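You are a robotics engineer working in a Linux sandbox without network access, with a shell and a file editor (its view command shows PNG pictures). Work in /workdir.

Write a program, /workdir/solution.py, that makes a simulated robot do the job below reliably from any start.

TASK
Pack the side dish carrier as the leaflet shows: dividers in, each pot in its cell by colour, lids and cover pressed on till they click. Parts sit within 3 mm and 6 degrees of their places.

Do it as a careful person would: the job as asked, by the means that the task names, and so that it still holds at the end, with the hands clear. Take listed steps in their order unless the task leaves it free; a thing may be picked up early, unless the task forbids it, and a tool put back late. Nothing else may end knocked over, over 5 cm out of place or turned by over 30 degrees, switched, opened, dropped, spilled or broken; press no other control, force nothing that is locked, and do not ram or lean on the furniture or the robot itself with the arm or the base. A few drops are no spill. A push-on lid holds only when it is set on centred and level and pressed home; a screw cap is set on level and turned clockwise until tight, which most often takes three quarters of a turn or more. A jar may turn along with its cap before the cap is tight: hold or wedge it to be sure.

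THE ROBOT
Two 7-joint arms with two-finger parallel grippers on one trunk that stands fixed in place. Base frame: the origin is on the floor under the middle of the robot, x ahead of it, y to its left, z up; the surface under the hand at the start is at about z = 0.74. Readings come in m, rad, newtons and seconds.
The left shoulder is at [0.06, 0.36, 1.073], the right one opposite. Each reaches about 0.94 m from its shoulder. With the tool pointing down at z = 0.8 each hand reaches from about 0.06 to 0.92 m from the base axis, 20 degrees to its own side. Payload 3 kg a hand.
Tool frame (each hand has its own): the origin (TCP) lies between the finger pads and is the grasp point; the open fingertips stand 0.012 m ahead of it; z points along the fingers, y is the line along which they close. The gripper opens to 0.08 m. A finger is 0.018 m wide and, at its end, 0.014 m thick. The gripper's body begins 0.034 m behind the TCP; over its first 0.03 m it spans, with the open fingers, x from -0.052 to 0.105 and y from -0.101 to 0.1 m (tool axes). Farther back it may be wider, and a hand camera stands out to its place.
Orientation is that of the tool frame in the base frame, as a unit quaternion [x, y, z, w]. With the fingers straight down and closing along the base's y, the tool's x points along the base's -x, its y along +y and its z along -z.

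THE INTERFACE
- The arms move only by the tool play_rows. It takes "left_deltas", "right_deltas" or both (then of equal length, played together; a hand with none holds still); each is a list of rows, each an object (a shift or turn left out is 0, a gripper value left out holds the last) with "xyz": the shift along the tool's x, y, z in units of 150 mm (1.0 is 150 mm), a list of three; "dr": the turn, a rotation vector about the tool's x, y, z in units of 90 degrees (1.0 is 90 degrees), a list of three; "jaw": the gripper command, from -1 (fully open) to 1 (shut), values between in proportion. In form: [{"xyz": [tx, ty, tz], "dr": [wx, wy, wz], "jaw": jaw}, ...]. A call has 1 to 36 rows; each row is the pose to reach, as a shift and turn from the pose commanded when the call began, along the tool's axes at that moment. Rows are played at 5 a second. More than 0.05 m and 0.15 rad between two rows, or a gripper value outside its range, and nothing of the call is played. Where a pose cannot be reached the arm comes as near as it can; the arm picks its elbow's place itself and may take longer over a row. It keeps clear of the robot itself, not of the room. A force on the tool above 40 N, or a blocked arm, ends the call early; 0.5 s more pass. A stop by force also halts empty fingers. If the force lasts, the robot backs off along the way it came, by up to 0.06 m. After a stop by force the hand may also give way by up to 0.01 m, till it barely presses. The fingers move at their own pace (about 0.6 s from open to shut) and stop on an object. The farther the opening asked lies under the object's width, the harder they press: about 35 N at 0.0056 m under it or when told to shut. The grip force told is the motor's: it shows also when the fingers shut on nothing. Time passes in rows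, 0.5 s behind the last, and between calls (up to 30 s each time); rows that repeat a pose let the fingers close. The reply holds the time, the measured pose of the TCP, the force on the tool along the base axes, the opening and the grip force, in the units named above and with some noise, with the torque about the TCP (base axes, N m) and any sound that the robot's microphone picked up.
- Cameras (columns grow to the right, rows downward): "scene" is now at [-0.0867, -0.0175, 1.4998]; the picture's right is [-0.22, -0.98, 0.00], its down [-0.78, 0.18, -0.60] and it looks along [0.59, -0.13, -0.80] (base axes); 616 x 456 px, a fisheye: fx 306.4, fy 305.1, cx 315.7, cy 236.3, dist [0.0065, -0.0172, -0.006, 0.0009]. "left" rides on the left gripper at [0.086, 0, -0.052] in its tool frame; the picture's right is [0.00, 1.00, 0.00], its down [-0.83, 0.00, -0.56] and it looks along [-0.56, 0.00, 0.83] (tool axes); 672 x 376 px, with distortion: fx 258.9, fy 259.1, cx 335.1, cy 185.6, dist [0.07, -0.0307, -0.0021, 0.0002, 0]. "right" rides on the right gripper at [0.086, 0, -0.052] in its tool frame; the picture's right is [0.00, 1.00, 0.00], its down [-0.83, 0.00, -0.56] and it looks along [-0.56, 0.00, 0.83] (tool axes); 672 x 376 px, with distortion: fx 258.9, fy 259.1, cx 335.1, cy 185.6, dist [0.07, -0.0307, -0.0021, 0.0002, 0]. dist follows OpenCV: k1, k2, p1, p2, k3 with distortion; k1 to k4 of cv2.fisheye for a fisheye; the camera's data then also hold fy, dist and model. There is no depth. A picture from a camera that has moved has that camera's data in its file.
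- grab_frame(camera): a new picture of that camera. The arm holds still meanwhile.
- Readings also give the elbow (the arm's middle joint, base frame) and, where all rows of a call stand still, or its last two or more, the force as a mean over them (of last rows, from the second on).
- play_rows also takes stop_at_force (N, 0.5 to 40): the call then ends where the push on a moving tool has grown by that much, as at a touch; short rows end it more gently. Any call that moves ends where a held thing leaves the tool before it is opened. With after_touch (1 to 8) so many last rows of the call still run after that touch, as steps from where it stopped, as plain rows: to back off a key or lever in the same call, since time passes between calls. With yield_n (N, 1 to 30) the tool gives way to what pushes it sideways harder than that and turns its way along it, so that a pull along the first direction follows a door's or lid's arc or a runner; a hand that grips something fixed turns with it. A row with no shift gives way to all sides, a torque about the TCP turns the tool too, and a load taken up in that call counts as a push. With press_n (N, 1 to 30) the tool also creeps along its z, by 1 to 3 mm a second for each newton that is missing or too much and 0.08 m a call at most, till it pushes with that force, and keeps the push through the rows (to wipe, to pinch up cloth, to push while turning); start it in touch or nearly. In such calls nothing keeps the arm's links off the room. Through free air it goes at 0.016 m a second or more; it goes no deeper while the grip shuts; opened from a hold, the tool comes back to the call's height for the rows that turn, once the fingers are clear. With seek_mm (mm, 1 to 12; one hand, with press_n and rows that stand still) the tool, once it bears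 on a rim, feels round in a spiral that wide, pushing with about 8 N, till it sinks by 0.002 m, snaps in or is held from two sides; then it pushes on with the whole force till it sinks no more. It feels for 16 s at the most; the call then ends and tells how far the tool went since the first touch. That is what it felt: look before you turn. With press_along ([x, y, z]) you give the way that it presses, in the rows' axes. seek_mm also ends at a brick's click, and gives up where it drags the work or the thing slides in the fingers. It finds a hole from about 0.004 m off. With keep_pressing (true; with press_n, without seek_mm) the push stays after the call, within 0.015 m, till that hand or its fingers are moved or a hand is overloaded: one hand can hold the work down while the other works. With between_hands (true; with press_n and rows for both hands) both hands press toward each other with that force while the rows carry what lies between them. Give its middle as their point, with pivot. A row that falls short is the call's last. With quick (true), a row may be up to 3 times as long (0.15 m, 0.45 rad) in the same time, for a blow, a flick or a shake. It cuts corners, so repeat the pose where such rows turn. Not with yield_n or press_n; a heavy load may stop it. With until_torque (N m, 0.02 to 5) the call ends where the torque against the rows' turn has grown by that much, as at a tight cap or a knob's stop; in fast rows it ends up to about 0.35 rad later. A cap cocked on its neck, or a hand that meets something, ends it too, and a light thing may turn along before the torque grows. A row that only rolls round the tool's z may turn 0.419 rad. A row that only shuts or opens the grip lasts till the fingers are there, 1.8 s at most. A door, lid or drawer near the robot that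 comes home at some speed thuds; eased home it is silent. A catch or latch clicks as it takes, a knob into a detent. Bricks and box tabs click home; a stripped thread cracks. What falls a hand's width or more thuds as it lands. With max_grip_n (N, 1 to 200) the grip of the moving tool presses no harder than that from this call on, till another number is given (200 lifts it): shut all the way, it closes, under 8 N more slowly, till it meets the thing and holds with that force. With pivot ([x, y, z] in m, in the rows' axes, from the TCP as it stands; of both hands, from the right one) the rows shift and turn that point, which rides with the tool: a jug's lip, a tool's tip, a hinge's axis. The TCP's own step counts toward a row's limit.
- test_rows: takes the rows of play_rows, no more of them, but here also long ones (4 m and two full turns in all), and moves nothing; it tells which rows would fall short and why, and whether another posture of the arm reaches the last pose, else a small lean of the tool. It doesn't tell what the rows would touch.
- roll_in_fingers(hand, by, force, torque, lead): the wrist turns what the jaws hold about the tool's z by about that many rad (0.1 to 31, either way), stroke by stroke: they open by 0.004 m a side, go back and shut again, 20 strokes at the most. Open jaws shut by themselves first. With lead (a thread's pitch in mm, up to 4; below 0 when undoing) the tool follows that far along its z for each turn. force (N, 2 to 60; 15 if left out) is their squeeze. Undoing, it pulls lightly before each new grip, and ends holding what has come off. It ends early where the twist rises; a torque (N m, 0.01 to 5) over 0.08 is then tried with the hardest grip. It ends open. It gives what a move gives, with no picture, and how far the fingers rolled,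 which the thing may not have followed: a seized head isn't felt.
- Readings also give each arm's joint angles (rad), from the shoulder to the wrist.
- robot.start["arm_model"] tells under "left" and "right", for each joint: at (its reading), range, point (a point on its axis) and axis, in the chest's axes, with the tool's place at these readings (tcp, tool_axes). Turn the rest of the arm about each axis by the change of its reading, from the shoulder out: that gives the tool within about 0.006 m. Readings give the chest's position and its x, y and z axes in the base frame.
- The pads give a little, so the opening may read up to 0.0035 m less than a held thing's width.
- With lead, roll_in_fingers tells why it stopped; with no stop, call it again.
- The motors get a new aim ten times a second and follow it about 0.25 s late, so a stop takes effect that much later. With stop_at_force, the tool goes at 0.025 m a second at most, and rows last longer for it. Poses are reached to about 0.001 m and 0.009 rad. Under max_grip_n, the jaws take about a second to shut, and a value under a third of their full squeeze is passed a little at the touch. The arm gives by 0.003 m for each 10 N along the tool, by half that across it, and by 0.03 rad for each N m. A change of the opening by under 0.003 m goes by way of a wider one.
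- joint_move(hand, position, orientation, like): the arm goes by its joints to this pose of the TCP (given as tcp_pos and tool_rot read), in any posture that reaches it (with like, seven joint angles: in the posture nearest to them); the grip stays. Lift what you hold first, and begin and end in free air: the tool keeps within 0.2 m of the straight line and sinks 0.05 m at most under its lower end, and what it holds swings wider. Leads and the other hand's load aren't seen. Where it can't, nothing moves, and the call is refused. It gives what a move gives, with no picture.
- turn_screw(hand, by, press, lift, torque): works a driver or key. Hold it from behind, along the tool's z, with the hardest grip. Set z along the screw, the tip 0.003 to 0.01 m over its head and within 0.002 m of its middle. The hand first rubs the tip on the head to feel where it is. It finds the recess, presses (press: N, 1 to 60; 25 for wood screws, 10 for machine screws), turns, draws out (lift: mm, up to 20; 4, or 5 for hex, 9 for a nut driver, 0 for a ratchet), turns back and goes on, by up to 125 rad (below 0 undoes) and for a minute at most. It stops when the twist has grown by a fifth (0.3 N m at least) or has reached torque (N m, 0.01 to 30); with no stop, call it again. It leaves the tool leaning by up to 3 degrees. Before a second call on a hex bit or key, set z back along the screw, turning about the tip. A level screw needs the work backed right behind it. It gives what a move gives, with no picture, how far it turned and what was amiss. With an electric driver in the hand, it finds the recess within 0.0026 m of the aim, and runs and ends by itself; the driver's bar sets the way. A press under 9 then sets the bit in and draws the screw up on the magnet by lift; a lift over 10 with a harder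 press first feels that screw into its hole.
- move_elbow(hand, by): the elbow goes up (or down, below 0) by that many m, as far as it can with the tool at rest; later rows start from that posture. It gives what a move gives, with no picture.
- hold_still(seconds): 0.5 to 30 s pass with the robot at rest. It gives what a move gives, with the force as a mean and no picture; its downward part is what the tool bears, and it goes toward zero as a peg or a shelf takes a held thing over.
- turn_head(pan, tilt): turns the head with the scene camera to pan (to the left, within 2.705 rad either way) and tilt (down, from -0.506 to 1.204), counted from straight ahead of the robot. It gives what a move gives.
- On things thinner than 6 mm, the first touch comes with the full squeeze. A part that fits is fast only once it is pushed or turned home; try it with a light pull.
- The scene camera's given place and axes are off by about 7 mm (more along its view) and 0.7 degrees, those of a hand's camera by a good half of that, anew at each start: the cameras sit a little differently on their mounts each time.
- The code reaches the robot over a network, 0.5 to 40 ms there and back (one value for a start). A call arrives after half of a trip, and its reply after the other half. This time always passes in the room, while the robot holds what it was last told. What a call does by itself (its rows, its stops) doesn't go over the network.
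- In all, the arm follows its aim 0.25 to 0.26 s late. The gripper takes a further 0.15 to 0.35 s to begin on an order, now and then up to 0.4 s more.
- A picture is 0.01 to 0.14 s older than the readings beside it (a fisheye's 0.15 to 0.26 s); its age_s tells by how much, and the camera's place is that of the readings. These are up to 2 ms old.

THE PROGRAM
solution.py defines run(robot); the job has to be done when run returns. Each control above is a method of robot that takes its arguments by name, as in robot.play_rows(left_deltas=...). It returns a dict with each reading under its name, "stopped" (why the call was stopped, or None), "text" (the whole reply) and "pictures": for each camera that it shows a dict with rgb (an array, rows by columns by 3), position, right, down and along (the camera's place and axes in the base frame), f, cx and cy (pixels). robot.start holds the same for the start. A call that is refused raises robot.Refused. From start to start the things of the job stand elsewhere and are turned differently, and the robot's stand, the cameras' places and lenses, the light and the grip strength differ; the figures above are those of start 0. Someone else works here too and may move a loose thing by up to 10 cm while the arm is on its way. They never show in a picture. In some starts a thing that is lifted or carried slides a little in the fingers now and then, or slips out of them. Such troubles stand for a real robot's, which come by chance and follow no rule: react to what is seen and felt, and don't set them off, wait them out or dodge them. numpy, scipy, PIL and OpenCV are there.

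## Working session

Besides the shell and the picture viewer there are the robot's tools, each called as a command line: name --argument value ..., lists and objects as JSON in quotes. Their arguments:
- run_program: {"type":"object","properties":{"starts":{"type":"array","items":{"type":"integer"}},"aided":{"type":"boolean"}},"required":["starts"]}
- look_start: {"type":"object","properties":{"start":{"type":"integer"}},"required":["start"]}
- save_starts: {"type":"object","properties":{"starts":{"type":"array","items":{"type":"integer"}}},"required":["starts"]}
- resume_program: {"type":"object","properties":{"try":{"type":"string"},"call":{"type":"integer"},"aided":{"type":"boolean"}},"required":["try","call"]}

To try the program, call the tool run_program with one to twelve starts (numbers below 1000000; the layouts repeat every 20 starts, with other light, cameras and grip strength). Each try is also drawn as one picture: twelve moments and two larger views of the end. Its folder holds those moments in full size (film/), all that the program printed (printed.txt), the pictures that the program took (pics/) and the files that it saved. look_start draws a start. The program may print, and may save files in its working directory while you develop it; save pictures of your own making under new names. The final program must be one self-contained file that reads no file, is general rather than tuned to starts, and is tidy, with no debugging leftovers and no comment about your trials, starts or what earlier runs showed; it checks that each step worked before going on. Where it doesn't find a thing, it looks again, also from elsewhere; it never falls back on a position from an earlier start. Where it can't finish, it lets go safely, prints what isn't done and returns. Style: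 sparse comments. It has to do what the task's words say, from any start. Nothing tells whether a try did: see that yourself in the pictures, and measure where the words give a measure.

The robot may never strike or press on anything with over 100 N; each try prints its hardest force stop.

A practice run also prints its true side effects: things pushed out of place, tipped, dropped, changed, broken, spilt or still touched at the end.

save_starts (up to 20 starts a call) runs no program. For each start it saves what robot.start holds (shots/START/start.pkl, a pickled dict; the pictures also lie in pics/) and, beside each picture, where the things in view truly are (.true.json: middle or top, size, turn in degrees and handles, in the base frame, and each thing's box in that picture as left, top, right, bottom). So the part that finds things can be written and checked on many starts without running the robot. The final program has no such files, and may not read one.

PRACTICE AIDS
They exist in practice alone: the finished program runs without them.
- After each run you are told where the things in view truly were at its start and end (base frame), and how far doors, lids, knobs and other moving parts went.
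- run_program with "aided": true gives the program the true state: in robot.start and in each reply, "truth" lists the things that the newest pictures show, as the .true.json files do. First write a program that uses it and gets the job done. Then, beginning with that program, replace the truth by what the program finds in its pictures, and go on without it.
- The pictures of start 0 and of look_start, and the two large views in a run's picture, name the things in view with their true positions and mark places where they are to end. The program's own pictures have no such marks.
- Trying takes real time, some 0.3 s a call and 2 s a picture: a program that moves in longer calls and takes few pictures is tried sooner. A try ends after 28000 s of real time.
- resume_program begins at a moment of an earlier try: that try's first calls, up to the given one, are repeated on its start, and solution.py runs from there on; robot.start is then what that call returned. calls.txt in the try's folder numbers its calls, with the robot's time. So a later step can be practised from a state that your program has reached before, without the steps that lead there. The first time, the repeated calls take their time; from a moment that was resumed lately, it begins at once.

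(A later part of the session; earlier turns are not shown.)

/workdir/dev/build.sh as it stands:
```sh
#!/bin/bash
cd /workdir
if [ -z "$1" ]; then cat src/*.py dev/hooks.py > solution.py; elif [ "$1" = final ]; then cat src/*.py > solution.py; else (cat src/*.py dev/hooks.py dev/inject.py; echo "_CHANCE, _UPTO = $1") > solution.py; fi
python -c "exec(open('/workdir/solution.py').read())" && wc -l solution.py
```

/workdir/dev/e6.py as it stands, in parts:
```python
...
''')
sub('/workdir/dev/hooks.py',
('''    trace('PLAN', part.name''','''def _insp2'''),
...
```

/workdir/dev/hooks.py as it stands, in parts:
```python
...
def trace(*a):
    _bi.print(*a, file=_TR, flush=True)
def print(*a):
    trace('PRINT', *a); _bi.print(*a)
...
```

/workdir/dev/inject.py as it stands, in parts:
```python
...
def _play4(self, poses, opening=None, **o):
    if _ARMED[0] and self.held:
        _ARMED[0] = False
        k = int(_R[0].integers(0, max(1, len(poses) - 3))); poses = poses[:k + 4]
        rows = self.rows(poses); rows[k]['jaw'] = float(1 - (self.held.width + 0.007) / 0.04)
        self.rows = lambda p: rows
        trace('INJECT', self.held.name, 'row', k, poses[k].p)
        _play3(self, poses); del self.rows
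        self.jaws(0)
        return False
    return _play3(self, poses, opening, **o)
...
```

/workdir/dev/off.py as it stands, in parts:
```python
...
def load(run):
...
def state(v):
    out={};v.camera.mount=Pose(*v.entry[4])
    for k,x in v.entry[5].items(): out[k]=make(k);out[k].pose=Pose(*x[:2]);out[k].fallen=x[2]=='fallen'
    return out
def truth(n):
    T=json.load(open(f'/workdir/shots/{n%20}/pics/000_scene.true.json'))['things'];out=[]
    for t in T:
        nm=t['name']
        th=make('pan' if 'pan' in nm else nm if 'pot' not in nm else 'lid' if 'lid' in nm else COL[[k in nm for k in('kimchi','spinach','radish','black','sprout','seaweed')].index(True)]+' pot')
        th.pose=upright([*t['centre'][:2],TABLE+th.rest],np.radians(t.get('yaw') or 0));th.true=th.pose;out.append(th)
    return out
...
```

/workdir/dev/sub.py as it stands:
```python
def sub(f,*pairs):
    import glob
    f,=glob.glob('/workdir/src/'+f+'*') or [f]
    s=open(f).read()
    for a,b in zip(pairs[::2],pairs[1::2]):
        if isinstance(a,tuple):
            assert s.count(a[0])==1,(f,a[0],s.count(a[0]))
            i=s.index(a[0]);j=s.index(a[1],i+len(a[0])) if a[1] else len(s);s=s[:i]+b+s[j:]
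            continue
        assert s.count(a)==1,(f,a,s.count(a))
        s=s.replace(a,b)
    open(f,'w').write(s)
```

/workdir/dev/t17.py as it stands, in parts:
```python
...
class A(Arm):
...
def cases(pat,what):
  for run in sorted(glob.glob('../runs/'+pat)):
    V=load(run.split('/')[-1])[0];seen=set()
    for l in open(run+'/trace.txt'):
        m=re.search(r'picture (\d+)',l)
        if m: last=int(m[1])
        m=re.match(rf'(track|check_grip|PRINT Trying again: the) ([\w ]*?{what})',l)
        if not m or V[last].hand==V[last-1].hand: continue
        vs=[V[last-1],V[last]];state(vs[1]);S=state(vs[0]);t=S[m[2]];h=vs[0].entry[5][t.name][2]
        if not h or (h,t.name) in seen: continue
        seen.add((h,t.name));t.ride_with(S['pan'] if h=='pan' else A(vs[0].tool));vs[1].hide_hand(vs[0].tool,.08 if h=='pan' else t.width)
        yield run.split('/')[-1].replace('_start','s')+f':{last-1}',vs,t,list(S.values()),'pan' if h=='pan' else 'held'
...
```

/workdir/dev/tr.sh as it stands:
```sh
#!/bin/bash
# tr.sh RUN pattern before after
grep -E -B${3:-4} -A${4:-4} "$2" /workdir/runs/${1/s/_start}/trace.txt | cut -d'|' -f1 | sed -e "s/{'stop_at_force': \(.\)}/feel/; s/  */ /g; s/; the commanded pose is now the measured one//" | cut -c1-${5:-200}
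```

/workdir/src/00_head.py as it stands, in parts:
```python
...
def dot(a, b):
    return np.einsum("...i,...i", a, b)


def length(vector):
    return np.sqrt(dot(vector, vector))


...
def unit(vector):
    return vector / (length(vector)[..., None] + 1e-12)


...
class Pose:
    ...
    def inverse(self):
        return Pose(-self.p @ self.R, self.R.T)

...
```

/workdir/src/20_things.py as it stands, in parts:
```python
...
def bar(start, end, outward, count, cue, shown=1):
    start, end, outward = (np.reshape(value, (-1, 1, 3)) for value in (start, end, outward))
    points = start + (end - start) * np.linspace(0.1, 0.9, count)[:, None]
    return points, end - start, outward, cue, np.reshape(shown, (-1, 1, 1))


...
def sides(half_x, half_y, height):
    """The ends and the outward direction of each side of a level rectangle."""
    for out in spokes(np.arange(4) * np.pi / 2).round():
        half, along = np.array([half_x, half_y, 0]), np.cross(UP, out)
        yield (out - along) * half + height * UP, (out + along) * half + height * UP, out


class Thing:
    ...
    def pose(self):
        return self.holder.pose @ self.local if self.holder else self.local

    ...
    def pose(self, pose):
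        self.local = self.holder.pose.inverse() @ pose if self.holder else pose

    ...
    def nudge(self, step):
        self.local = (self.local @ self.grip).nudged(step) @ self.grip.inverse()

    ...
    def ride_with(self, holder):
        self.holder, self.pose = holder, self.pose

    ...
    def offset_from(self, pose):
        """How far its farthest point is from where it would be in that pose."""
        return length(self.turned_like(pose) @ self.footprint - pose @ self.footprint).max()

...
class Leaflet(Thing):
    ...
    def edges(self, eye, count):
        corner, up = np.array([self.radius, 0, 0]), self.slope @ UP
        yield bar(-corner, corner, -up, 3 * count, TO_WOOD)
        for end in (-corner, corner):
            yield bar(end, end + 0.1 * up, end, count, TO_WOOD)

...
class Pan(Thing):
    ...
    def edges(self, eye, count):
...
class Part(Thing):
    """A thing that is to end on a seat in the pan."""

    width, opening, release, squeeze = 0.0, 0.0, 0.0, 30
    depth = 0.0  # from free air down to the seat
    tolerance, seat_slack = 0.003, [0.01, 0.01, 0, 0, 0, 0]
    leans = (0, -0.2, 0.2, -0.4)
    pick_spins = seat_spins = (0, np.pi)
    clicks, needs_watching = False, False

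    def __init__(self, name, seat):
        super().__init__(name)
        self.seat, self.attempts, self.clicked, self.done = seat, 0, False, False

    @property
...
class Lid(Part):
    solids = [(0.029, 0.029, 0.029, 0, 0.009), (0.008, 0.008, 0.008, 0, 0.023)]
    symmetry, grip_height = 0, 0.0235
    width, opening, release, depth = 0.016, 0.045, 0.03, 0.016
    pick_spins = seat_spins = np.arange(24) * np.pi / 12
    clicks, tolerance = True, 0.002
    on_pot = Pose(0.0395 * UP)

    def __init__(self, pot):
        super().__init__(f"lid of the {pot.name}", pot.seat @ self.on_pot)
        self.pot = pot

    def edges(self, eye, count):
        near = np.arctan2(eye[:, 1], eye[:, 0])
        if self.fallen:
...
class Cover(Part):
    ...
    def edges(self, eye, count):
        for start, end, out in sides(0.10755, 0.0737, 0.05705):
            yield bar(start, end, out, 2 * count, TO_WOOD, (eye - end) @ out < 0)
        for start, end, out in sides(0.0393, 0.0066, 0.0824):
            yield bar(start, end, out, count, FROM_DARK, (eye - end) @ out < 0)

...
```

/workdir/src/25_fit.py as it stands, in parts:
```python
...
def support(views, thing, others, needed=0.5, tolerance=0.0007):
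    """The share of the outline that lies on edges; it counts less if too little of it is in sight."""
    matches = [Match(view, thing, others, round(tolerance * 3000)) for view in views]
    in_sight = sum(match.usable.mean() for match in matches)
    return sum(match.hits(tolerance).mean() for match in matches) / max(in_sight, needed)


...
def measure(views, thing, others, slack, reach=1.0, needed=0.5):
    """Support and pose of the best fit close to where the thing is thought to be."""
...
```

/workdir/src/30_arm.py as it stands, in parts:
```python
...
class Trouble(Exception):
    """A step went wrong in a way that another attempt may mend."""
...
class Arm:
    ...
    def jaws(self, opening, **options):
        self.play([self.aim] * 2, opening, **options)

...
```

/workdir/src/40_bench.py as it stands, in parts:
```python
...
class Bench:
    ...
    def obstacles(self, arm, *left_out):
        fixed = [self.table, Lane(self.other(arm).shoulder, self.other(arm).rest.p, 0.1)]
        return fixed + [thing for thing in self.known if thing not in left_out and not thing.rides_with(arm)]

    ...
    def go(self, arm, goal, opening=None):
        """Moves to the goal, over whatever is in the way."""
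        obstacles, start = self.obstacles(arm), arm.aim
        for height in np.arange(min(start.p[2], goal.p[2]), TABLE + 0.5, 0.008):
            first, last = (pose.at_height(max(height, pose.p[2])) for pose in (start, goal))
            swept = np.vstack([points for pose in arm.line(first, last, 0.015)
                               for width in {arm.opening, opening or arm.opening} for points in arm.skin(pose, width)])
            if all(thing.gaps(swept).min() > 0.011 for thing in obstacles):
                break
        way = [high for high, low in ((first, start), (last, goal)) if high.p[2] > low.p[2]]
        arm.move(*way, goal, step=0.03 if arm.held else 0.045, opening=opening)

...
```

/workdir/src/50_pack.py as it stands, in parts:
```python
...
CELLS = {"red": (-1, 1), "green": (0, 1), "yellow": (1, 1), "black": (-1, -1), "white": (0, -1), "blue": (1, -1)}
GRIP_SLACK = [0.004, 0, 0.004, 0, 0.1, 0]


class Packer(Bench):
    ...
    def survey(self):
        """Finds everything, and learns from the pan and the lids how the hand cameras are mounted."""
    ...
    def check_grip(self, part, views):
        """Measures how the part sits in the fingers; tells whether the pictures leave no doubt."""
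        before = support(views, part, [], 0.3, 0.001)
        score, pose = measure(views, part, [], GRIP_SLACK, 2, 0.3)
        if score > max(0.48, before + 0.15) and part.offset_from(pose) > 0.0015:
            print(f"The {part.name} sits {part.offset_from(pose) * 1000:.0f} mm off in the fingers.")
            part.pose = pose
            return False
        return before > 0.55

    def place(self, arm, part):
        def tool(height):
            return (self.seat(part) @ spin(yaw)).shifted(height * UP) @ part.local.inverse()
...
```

```bash
cd /workdir/dev && sed -i 's/if not m or V\[last\]/if not m or last<15 or V[last]/' t17.py && time python t17.py
```

```text
brown held n80 off [1.26 3.72 8.68] s [0.58 0.74 0.89] pan n83 off [1.09 1.61 2.1 ] s [0.57 0.81 0.92]
     ['011s10:15 held 5.5 0.46>0.78', '011s4:27 held 27.7 0.35>0.53', '015s3:29 held 2.0 0.75>0.55', '016s53:21 held 2.1 0.46>0.46', '016s59:17 pan 1.3 0.31>0.43']
any held n80 off [0.88 2.59 6.01] s [0.57 0.77 0.97] pan n76 off [1.07 1.7  2.27] s [0.75 0.85 0.95]
     ['011s10:15 held 4.6 0.65>0.94', '011s2:29 pan 4.6 0.68>0.83', '011s3:35 pan 4.8 0.69>0.71', '011s4:27 held 30.0 0.33>0.79', '011s4:33 pan 4.9 0.66>0.84', '012s21:27 held 8.6 0.71>0.94', '012s27:29 pan 3.9 0.86>0.73', '015s3:31 pan 4.1 0.50>0.83', '016s40:29 pan 4.1 0.59>0.80', '016s51:29 pan 4.9 0.83>0.84', '016s53:21 held 1.5 0.67>0.45', '016s56:29 pan 4.1 0.68>0.79']
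mix.15 held n82 off [1.04 2.38 7.92] s [0.56 0.74 0.95] pan n84 off [1.   1.44 2.18] s [0.67 0.91 0.98]
     ['011s10:15 held 5.0 0.58>0.94', '011s4:27 held 28.3 0.35>0.77']
mix.3 held n81 off [0.92 2.21 8.04] s [0.57 0.78 0.96] pan n84 off [1.01 1.49 2.26] s [0.82 0.93 0.99]
     ['011s10:15 held 5.0 0.60>0.98', '011s4:27 held 28.5 0.37>0.79', '012s21:27 held 7.9 0.68>0.89']
real	0m39.409s
user	0m35.752s
sys	0m3.052s
```

```bash
cd /workdir/dev && cat > e13.py <<'EOF'
from sub import sub
sub('20',
('# How the opponent colours change','WOOD_TINT ='),
'''# How the opponent colours change outward across an edge, and how much any other change counts.
Cue = namedtuple("Cue", "warmth redness brightness any", defaults=(0, 0, 0, 0))
TO_WOOD, FROM_WHITE, FROM_DARK = Cue(warmth=1), Cue(warmth=0.33, brightness=-0.6), Cue(brightness=0.6)
FROM_BROWN, TO_RIM, ANY_WAY = Cue(redness=-2, any=0.18), Cue(brightness=1.4), Cue(any=1)
POT_CUES = {"red": Cue(-0.1, -0.8), "green": Cue(0.3, 1, 0.1), "yellow": Cue(-0.5, 0.5, 0.1),
            "black": Cue(0.5, 0, 0.4), "white": Cue(1.3, 0, -0.4), "blue": TO_WOOD}
''',
'3 * count, (0, 0, 1.4), unit','3 * count, TO_RIM, unit','count, (0, 0, 1), ~above','count, TO_RIM, ~above',
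('''        edges = [np.broadcast_arrays(''','''        normals = unit('''),
'''        edges = []
        for *lines, cue, shown in self.edges(eye, count):
            edges.append([*np.broadcast_arrays(*lines, shown, eye[:, None])])
            edges[-1].append(np.ones_like(edges[-1][0][..., :1]) * cue)
        points, along, outward, shown, eyes, cues = (np.concatenate(column, 1) for column in zip(*edges))
''')
sub('25','''    return np.where(cues.any(-1), dot(change, cues), length(change * [1, 1, 0.6]))
''','''    expected = dot(change, cues[..., :3])
    return expected + (expected > -2) * cues[..., 3] * length(change * [1, 1, 0.6])
''')
sub('40','''            starts += [start @ part.flip for start in starts]
''','''            starts += [start @ part.flip for start in starts] + [part.pose]
''')
sub('50','''* 3, 0, max_grip_n=part.squeeze)
''','''* 3, 0, max_grip_n=7)
        arm.jaws(0, max_grip_n=part.squeeze)
''')
EOF
python e13.py; cat > t18.py <<'EOF'
"""replays the survey on logged pictures"""
from off import *
import off,collections
E=collections.defaultdict(list)
for run in sorted(sum((glob.glob('../runs/'+a+'*') for a in sys.argv[1:]),[])):
    V,cams,n=load(run.split('/')[-1]);it=iter(range(99))
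    class R: start=pickle.load(open(run+'/start.pkl','rb'))
    P=Packer(R)
    for a in P.arms: a.camera=cams[a.name]
    P.look=lambda *a:V[next(it)];P.park=lambda a:0;sc={};s0=P.search
    def search(t,*a,**k): r=s0(t,*a,**k);sc[t]=r[0];return r
    P.search=search;P.survey();T=truth(n)
    for t in P.things:
        c=[x for x in T if type(x) is type(t) and x.radius==t.radius and getattr(x,'colour',0)==getattr(t,'colour',0)]
        E[t.name.split()[0]].append((min([length((x.pose.p-t.pose.p)[:2]) for x in c] or [0])*1000,sc[t],n))
for k,a in E.items(): a=np.array(a);print(f'{k:8} err max {a[:,0].max():.1f} ({a[a[:,0].argmax(),2]:.0f}) score',np.sort(a[:,1])[:4])
EOF
time python t18.py 012 016 015; cat > t19.py <<'EOF'
from t17 import *
import off
D=list(cases('01[1256]*','cover'))
for w1,w2 in ((0,0),(.2,0),(.2,.2),(.5,.2)):
    off.TO_WOOD=Cue(1,0,0,w1);off.FROM_DARK=Cue(0,0,.6,w2);E=collections.defaultdict(list)
    for tag,vs,t,S,k in D:
        s,p=measure(vs,t,S,t.seat_slack) if k=='pan' else measure(vs,t,[],GRIP_SLACK,2,.3)
        b=support(vs,t,[],.3,.001);E[k].append((t.offset_from(p)*1000,s,b,s-b))
    for k,a in E.items(): a=np.array(a);print(w1,w2,k,len(a),'off',np.percentile(a[:,0],[50,90,100]),'s',np.percentile(a[:,1],[0,10,50]),'b',np.percentile(a[:,2],[0,10,50]),'gain',a[:,3].max().round(2))
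EOF
python t19.py
```

```text
pan      err max 0.8 (27) score [0.75 0.75 0.78 0.9 ]
leaflet  err max 0.0 (21) score [0.86 0.88 0.89 0.9 ]
long     err max 1.1 (52) score [0.82 0.83 0.85 0.86]
left     err max 1.0 (40) score [0.92 0.93 0.93 0.94]
right    err max 1.1 (3) score [0.86 0.88 0.88 0.89]
red      err max 1.8 (59) score [0.69 0.79 0.8  0.81]
green    err max 1.3 (58) score [0.9  0.92 0.92 0.92]
yellow   err max 1.4 (52) score [0.76 0.78 0.79 0.79]
black    err max 0.7 (46) score [0.67 0.75 0.77 0.77]
white    err max 1.6 (30) score [0.68 0.69 0.72 0.74]
blue     err max 0.9 (24) score [0.82 0.84 0.85 0.85]
lid      err max 1.0 (24) score [0.98 0.98 0.99 0.99]
cover    err max 0.0 (21) score [0.94 0.96 0.97 0.97]
0 0 held 24 off [1.57 3.3  4.09] s [0.3  0.4  0.57] b [0.26 0.34 0.58] gain 0.15
0 0 pan 24 off [0.9  1.2  1.42] s [0.91 0.92 0.97] b [0.8  0.92 0.95] gain 0.17
0.2 0 held 24 off [2.36 3.72 9.52] s [0.51 0.58 0.71] b [0.5  0.59 0.73] gain 0.1
0.2 0 pan 24 off [0.85 1.29 1.45] s [0.91 0.93 0.98] b [0.81 0.93 0.97] gain 0.16
0.2 0.2 held 24 off [2.36 3.83 9.57] s [0.51 0.58 0.71] b [0.5  0.59 0.73] gain 0.1
0.2 0.2 pan 24 off [0.86 1.26 1.38] s [0.91 0.93 0.98] b [0.81 0.93 0.97] gain 0.16
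0.5 0.2 held 24 off [2.12 3.95 7.87] s [0.74 0.77 0.88] b [0.68 0.76 0.9 ] gain 0.16
0.5 0.2 pan 24 off [0.93 1.27 1.51] s [0.94 0.95 0.99] b [0.81 0.94 0.98] gain 0.16
real	5m36.929s
user	5m40.746s
sys	0m3.836s
```

```bash
cd /workdir/dev && cat > t20.py <<'EOF'
from t17 import *
import off
off.print=lambda *a:0
def single(pat,what):
  for run in sorted(glob.glob('../runs/'+pat)):
    V=load(run.split('/')[-1])[0]
    for l in open(run+'/trace.txt'):
        m=re.search(r'picture (\d+)',l)
        if m: last=int(m[1])
        m=re.match(rf'check_grip ({what})',l)
        if m: v=V[last];t=state(v)[m[1]];t.ride_with(A(v.tool));yield '',[v],t,[],'held'
def trial(name,D):
    rng=np.random.default_rng(1);E=[]
    for tag,vs,t,S,k in D:
        if k!='held' or tag[:6] in('011s10','011s4:'): continue
        p0=t.pose
        for rep in range(2):
            if rep: t.nudge(rng.uniform(-1,1,6)*[.006,0,.006,0,.2,0])
            e=lambda:(abs((p0.inverse()@t.pose.p)[0])*1000,np.degrees((p0.inverse()@t.pose).tilt));e0=e()
            Packer.check_grip(None,t,vs);E.append(e0+e());t.pose=p0
    E=np.array(E);print(name,len(E)//2,'unslid max',E[::2,2:].max(0),'slid x',np.percentile(E[1::2,0],[50,90]),'->',np.percentile(E[1::2,2],[50,75,90,100]),'tilt ->',np.percentile(E[1::2,3],[50,75,90,100]))
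if __name__=='__main__':
  D=list(cases('01[1256]*','cover'))
  for w in (0,.2,.5): off.TO_WOOD=Cue(1,0,0,w);trial(f'cover {w}',D)
  trial('divider',list(cases('01[26]*','divider')));trial('pot',list(single('016*',r'\w+ pot')));trial('lid',list(single('016*',r'lid of the \w+ pot')))
EOF
time python t20.py
```

```text
cover 0 24 unslid max [0. 0.] slid x [ 5.49 13.18] -> [ 2.15  3.52  8.91 10.99] tilt -> [0.14 0.86 3.44 7.07]
cover 0.2 24 unslid max [0. 0.] slid x [ 5.49 13.18] -> [1.98 3.44 4.33 5.81] tilt -> [0.14 0.25 0.41 0.54]
cover 0.5 24 unslid max [7.85 0.06] slid x [ 5.49 13.18] -> [1.8  3.16 4.35 7.87] tilt -> [0.14 0.22 0.33 0.5 ]
divider 48 unslid max [2.57 3.72] slid x [2.73 8.29] -> [0.55 0.93 1.31 2.55] tilt -> [0.28 0.63 2.08 4.31]
pot 72 unslid max [0. 0.] slid x [ 3.67 10.32] -> [0.52 1.13 2.68 4.36] tilt -> [ 0.51  2.44  6.34 10.1 ]
lid 72 unslid max [0. 0.] slid x [3.03 7.17] -> [0.85 2.56 5.32 8.73] tilt -> [ 3.2   9.77 28.29 38.78]
real	1m10.489s
user	1m8.909s
sys	0m2.401s
```

```bash
cd /workdir/dev && cat > e14.py <<'EOF'
from sub import sub
sub('20',
'''    tolerance, seat_slack = 0.003, [0.01, 0.01, 0, 0, 0, 0]
''','''    tolerance, seat_slack, grip_slack = 0.003, [0.01, 0.01, 0, 0, 0, 0], [0.004, 0, 0.004, 0, 0.1, 0]
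''',
'''    clicks, tolerance = True, 0.002
''','''    clicks, tolerance, grip_slack = True, 0.002, [0.004, 0, 0.004, 0, 0.02, 0]
''',
'''            yield bar(start, end, out, 2 * count, TO_WOOD, (eye''','''            yield bar(start, end, out, 2 * count, FROM_STEEL if self.holder or self.fallen else TO_WOOD, (eye''',
'''FROM_BROWN, TO_RIM, ANY_WAY = Cue(redness=-2, any=0.18), Cue(brightness=1.4), Cue(any=1)
''','''FROM_BROWN, FROM_STEEL = Cue(redness=-2, any=0.18), Cue(warmth=1, any=0.2)
TO_RIM, ANY_WAY = Cue(brightness=1.4), Cue(any=1)
''')
sub('20','''        for start, end, out in sides(0.10755, 0.0737, 0.05705):
            yield bar(start, end, out, 2 * count, FROM_STEEL if self.holder or self.fallen else TO_WOOD, (eye''',
'''        cue = FROM_STEEL if self.holder or self.fallen else TO_WOOD
        for start, end, out in sides(0.10755, 0.0737, 0.05705):
            yield bar(start, end, out, 2 * count, cue, (eye''')
sub('50','GRIP_SLACK = [0.004, 0, 0.004, 0, 0.1, 0]\n','','GRIP_SLACK','part.grip_slack',
'''            part.pose = pose
            return False
        return before > 0.55
''','''            part.pose = pose
            if part.clicks and self.setbacks < 2:
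                raise Trouble(f"the {part.name} needs a new grip")
            return False
        return before > 0.5
''')
sub('40','''        obstacles, start = self.obstacles(arm), arm.aim
''','''        obstacles, start = self.obstacles(arm), arm.aim
        margin = 0.011 + (0.1 * arm.held.radius if arm.held else 0)
''','.min() > 0.011 for','.min() > margin for')
sub('/workdir/dev/hooks.py','GRIP_SLACK','thing.grip_slack')
EOF
python e14.py; cat > t21.py <<'EOF'
from t20 import *
class S: setbacks=5
f=Packer.check_grip;Packer.check_grip=lambda s,*a:f(S,*a)
trial('lid',list(single('016*',r'lid of the \w+ pot')))
EOF
python t21.py && python mock.py 015s5:72:white_pot 014s2:116:Lblack && sed -i 's/k = int(_R\[0\].integers(0, max(1, len(poses) - 3)))/k = int(_R[0].integers(int((len(poses) - 3) * _LATE), max(1, len(poses) - 3)))/' inject.py && echo "_LATE = 0" >> inject.py && ./build.sh "{'Cover': 1.0, 'Lid': 0.25, 'Pot': 0.25}, 16; _LATE = 0.65"; ./tr.sh 016s46 'check_grip cover' 6 0 90 | head -3
```

```text
lid 72 unslid max [0. 0.] slid x [3.03 7.17] -> [0.77 1.7  2.99 7.23] tilt -> [ 3.25  8.06  9.34 12.23]
015s5:72:white_pot
  right cost 2.0 makeshift False done False 2s
  right cost 30.9 makeshift True done False 1s
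   released at tilt 90.0
  left cost 0.0 makeshift False done True 0s
014s2:116:Lblack
  left cost 0.0 makeshift False done False 5s
   released at tilt 0.0
  left cost 0.0 makeshift False done True 0s
1616 solution.py
 #281 t426.9 r n4 [ 0.5014 -0.4278 0.8308] y-1.01 e[-0.1 0.1 -0.1] [1 2 3] F[-0.9, -0.2, -
 #282 t431.9 r n21 [ 0.5438 -0.0837 0.8974] y1.22 e[ 0.1 0.7 -0.7] [ 2 -6 -1] F[-1.7, 0.2,
 #283 t433.2 r n4 [ 0.5513 -0.0292 0.8999] y1.59 e[ 0.8 -0.3 -0. ] [-3 0 0] F[0.4, 0.1, -3
```

```bash
cd /workdir && ls -la . dev src && wc -l src/*.py && tail -40 solution.py
```

```text
.:
total 108
drwxr-xr-x  8 agent agent  4096 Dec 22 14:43 .
drwxr-xr-x 22 root  root   4096 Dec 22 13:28 ..
drwxr-xr-x  2 agent agent  4096 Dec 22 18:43 dev
drwxr-xr-x  2 agent agent  4096 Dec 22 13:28 pics
drwxr-xr-x 63 agent agent  4096 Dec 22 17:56 runs
drwxr-xr-x 22 agent agent  4096 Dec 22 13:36 shots
-rw-r--r--  1 agent agent 76116 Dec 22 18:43 solution.py
drwxr-xr-x  2 agent agent  4096 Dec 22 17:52 src
drwxr-xr-x  3 agent agent  4096 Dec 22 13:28 start0
-rw-r--r--  1 agent agent     0 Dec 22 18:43 trace.txt

dev:
total 6852
drwxr-xr-x 2 agent agent    4096 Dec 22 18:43 .
drwxr-xr-x 8 agent agent    4096 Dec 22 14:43 ..
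-rw-r--r-- 1 agent agent    1000 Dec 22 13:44 a1.py
-rw-r--r-- 1 agent agent    1291 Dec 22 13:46 a2.py
-rw-r--r-- 1 agent agent    2883 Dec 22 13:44 ba.py
-rwxr-xr-x 1 agent agent     310 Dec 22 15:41 build.sh
-rw-r--r-- 1 agent agent     737 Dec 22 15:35 dz.py
-rw-r--r-- 1 agent agent    2031 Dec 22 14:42 e1.py
-rw-r--r-- 1 agent agent    4050 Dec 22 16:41 e10.py
-rw-r--r-- 1 agent agent    2093 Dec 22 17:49 e11.py
-rw-r--r-- 1 agent agent    1215 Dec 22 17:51 e12.py
-rw-r--r-- 1 agent agent    1683 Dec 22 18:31 e13.py
-rw-r--r-- 1 agent agent    1837 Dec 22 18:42 e14.py
-rw-r--r-- 1 agent agent     999 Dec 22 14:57 e2.py
-rw-r--r-- 1 agent agent   16296 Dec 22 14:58 e3.py
-rw-r--r-- 1 agent agent   30477 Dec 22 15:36 e4.py
-rw-r--r-- 1 agent agent   12025 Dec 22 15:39 e5.py
-rw-r--r-- 1 agent agent    4841 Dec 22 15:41 e6.py
-rw-r--r-- 1 agent agent    2946 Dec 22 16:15 e7.py
-rw-r--r-- 1 agent agent    3282 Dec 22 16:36 e8.py
-rw-r--r-- 1 agent agent    1927 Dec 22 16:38 e9.py
-rwxr-xr-x 1 agent agent     359 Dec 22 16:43 ev.sh
-rw-r--r-- 1 agent agent   70930 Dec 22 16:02 fallback_012.py
-rw-r--r-- 1 agent agent   73804 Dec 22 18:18 fallback_016.py
-rw-r--r-- 1 agent agent    5580 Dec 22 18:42 hooks.py
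-rw-r--r-- 1 agent agent    1478 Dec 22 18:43 inject.py
-rw-r--r-- 1 agent agent     863 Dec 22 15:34 judge.py
-rw-r--r-- 1 agent agent    2242 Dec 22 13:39 lib0.py
-rw-r--r-- 1 agent agent    3039 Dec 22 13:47 lib1.py
-rw-r--r-- 1 agent agent     540 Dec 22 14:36 lm.py
-rw-r--r-- 1 agent agent  604002 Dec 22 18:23 m.png
-rw-r--r-- 1 agent agent 3503622 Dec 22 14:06 m2.png
-rw-r--r-- 1 agent agent 2435499 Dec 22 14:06 m3.png
-rw-r--r-- 1 agent agent    2510 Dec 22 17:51 mock.py
-rw-r--r-- 1 agent agent     831 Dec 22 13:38 mont.py
-rw-r--r-- 1 agent agent    2457 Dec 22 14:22 mounts.pkl
-rw-r--r-- 1 agent agent    3134 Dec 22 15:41 off.py
-rw-r--r-- 1 agent agent    1872 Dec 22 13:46 q.pkl
-rw-r--r-- 1 agent agent    2122 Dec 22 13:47 q2.pkl
-rw-r--r-- 1 agent agent    8468 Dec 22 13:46 shape.py
-rw-r--r-- 1 agent agent    1549 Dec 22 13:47 shape2.py
-rw-r--r-- 1 agent agent     447 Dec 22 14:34 sub.py
-rw-r--r-- 1 agent agent     583 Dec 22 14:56 sv.py
-rw-r--r-- 1 agent agent    1034 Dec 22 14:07 t1.py
-rw-r--r-- 1 agent agent     992 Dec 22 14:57 t10.py
-rw-r--r-- 1 agent agent    1178 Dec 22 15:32 t11.py
-rw-r--r-- 1 agent agent    1923 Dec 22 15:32 t12.py
-rw-r--r-- 1 agent agent     804 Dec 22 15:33 t13.py
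-rw-r--r-- 1 agent agent     479 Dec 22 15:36 t14.py
-rw-r--r-- 1 agent agent    1465 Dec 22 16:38 t15.py
-rw-r--r-- 1 agent agent     833 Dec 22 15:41 t16.py
-rw-r--r-- 1 agent agent    1820 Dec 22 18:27 t17.py
-rw-r--r-- 1 agent agent     930 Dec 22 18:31 t18.py
-rw-r--r-- 1 agent agent     601 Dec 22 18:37 t19.py
-rw-r--r-- 1 agent agent    2266 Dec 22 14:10 t2.py
-rw-r--r-- 1 agent agent    1326 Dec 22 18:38 t20.py
-rw-r--r-- 1 agent agent     152 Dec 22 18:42 t21.py
-rw-r--r-- 1 agent agent     797 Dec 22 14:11 t3.py
-rw-r--r-- 1 agent agent    1166 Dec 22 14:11 t4.py
-rw-r--r-- 1 agent agent    1989 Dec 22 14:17 t5.py
-rw-r--r-- 1 agent agent     939 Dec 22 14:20 t6.py
-rw-r--r-- 1 agent agent    1370 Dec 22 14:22 t7.py
-rw-r--r-- 1 agent agent    1366 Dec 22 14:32 t8.py
-rw-r--r-- 1 agent agent    1458 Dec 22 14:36 t9.py
-rw-r--r-- 1 agent agent     800 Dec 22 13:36 tab.py
-rwxr-xr-x 1 agent agent     257 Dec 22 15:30 tr.sh

src:
total 92
drwxr-xr-x 2 agent agent  4096 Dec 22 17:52 .
drwxr-xr-x 8 agent agent  4096 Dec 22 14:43 ..
-rw-r--r-- 1 agent agent  2569 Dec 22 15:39 00_head.py
-rw-r--r-- 1 agent agent  4394 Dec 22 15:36 10_view.py
-rw-r--r-- 1 agent agent 18462 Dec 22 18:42 20_things.py
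-rw-r--r-- 1 agent agent  9079 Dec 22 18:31 25_fit.py
-rw-r--r-- 1 agent agent  7342 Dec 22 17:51 30_arm.py
-rw-r--r-- 1 agent agent  8866 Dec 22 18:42 40_bench.py
-rw-r--r-- 1 agent agent 18270 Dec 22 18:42 50_pack.py
  103 src/00_head.py
   98 src/10_view.py
  411 src/20_things.py
  169 src/25_fit.py
  152 src/30_arm.py
  177 src/40_bench.py
  364 src/50_pack.py
 1474 total
def run(robot):
    try:
        _run(_Spy(robot))
    finally:
        _pk.dump(_LOG, open('log.pkl', 'wb'))
        _pk.dump(robot.start, open('start.pkl', 'wb'))

# ---- fault injection
_R = [None]; _ARMED = [False]; _HIT = set()
_place, _play3, _pack, _survey = Packer.place, Arm.play, Packer.pack, Packer.survey
def _place2(self, arm, part):
    _ARMED[0] = part not in _HIT and _R[0].random() < _CHANCE.get(type(part).__name__, 0)
    _HIT.add(part)
    return _place(self, arm, part)
def _play4(self, poses, opening=None, **o):
    if _ARMED[0] and self.held:
        _ARMED[0] = False
        k = int(_R[0].integers(int((len(poses) - 3) * _LATE), max(1, len(poses) - 3))); poses = poses[:k + 4]
        rows = self.rows(poses); rows[k]['jaw'] = float(1 - (self.held.width + 0.007) / 0.04)
        self.rows = lambda p: rows
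        trace('INJECT', self.held.name, 'row', k, poses[k].p)
        _play3(self, poses); del self.rows
        self.jaws(0)
        return False
    return _play3(self, poses, opening, **o)
def _pack2(self):
    _R[0] = np.random.default_rng(int(self.arms[0].robot.start['pictures']['left']['rgb'].sum()))
    _survey(self); Packer.survey = lambda s: None
    self.parts = self.parts[:_UPTO]
    for _ in range(4):
        try:
            return _pack(self)
        except Lost as e:
            part = next((p for p in self.parts if p.name in str(e)), None) or next(p for p in self.parts if not p.done)
            print('SKIP', part.name, e)
            self.retire(self.busy); self.parts.remove(part)
Packer.place, Arm.play, Packer.pack = _place2, _play4, _pack2
SEARCH_SPOTS = SEARCH_SPOTS[:2]
_LATE = 0
_CHANCE, _UPTO = {'Cover': 1.0, 'Lid': 0.25, 'Pot': 0.25}, 16; _LATE = 0.65
```

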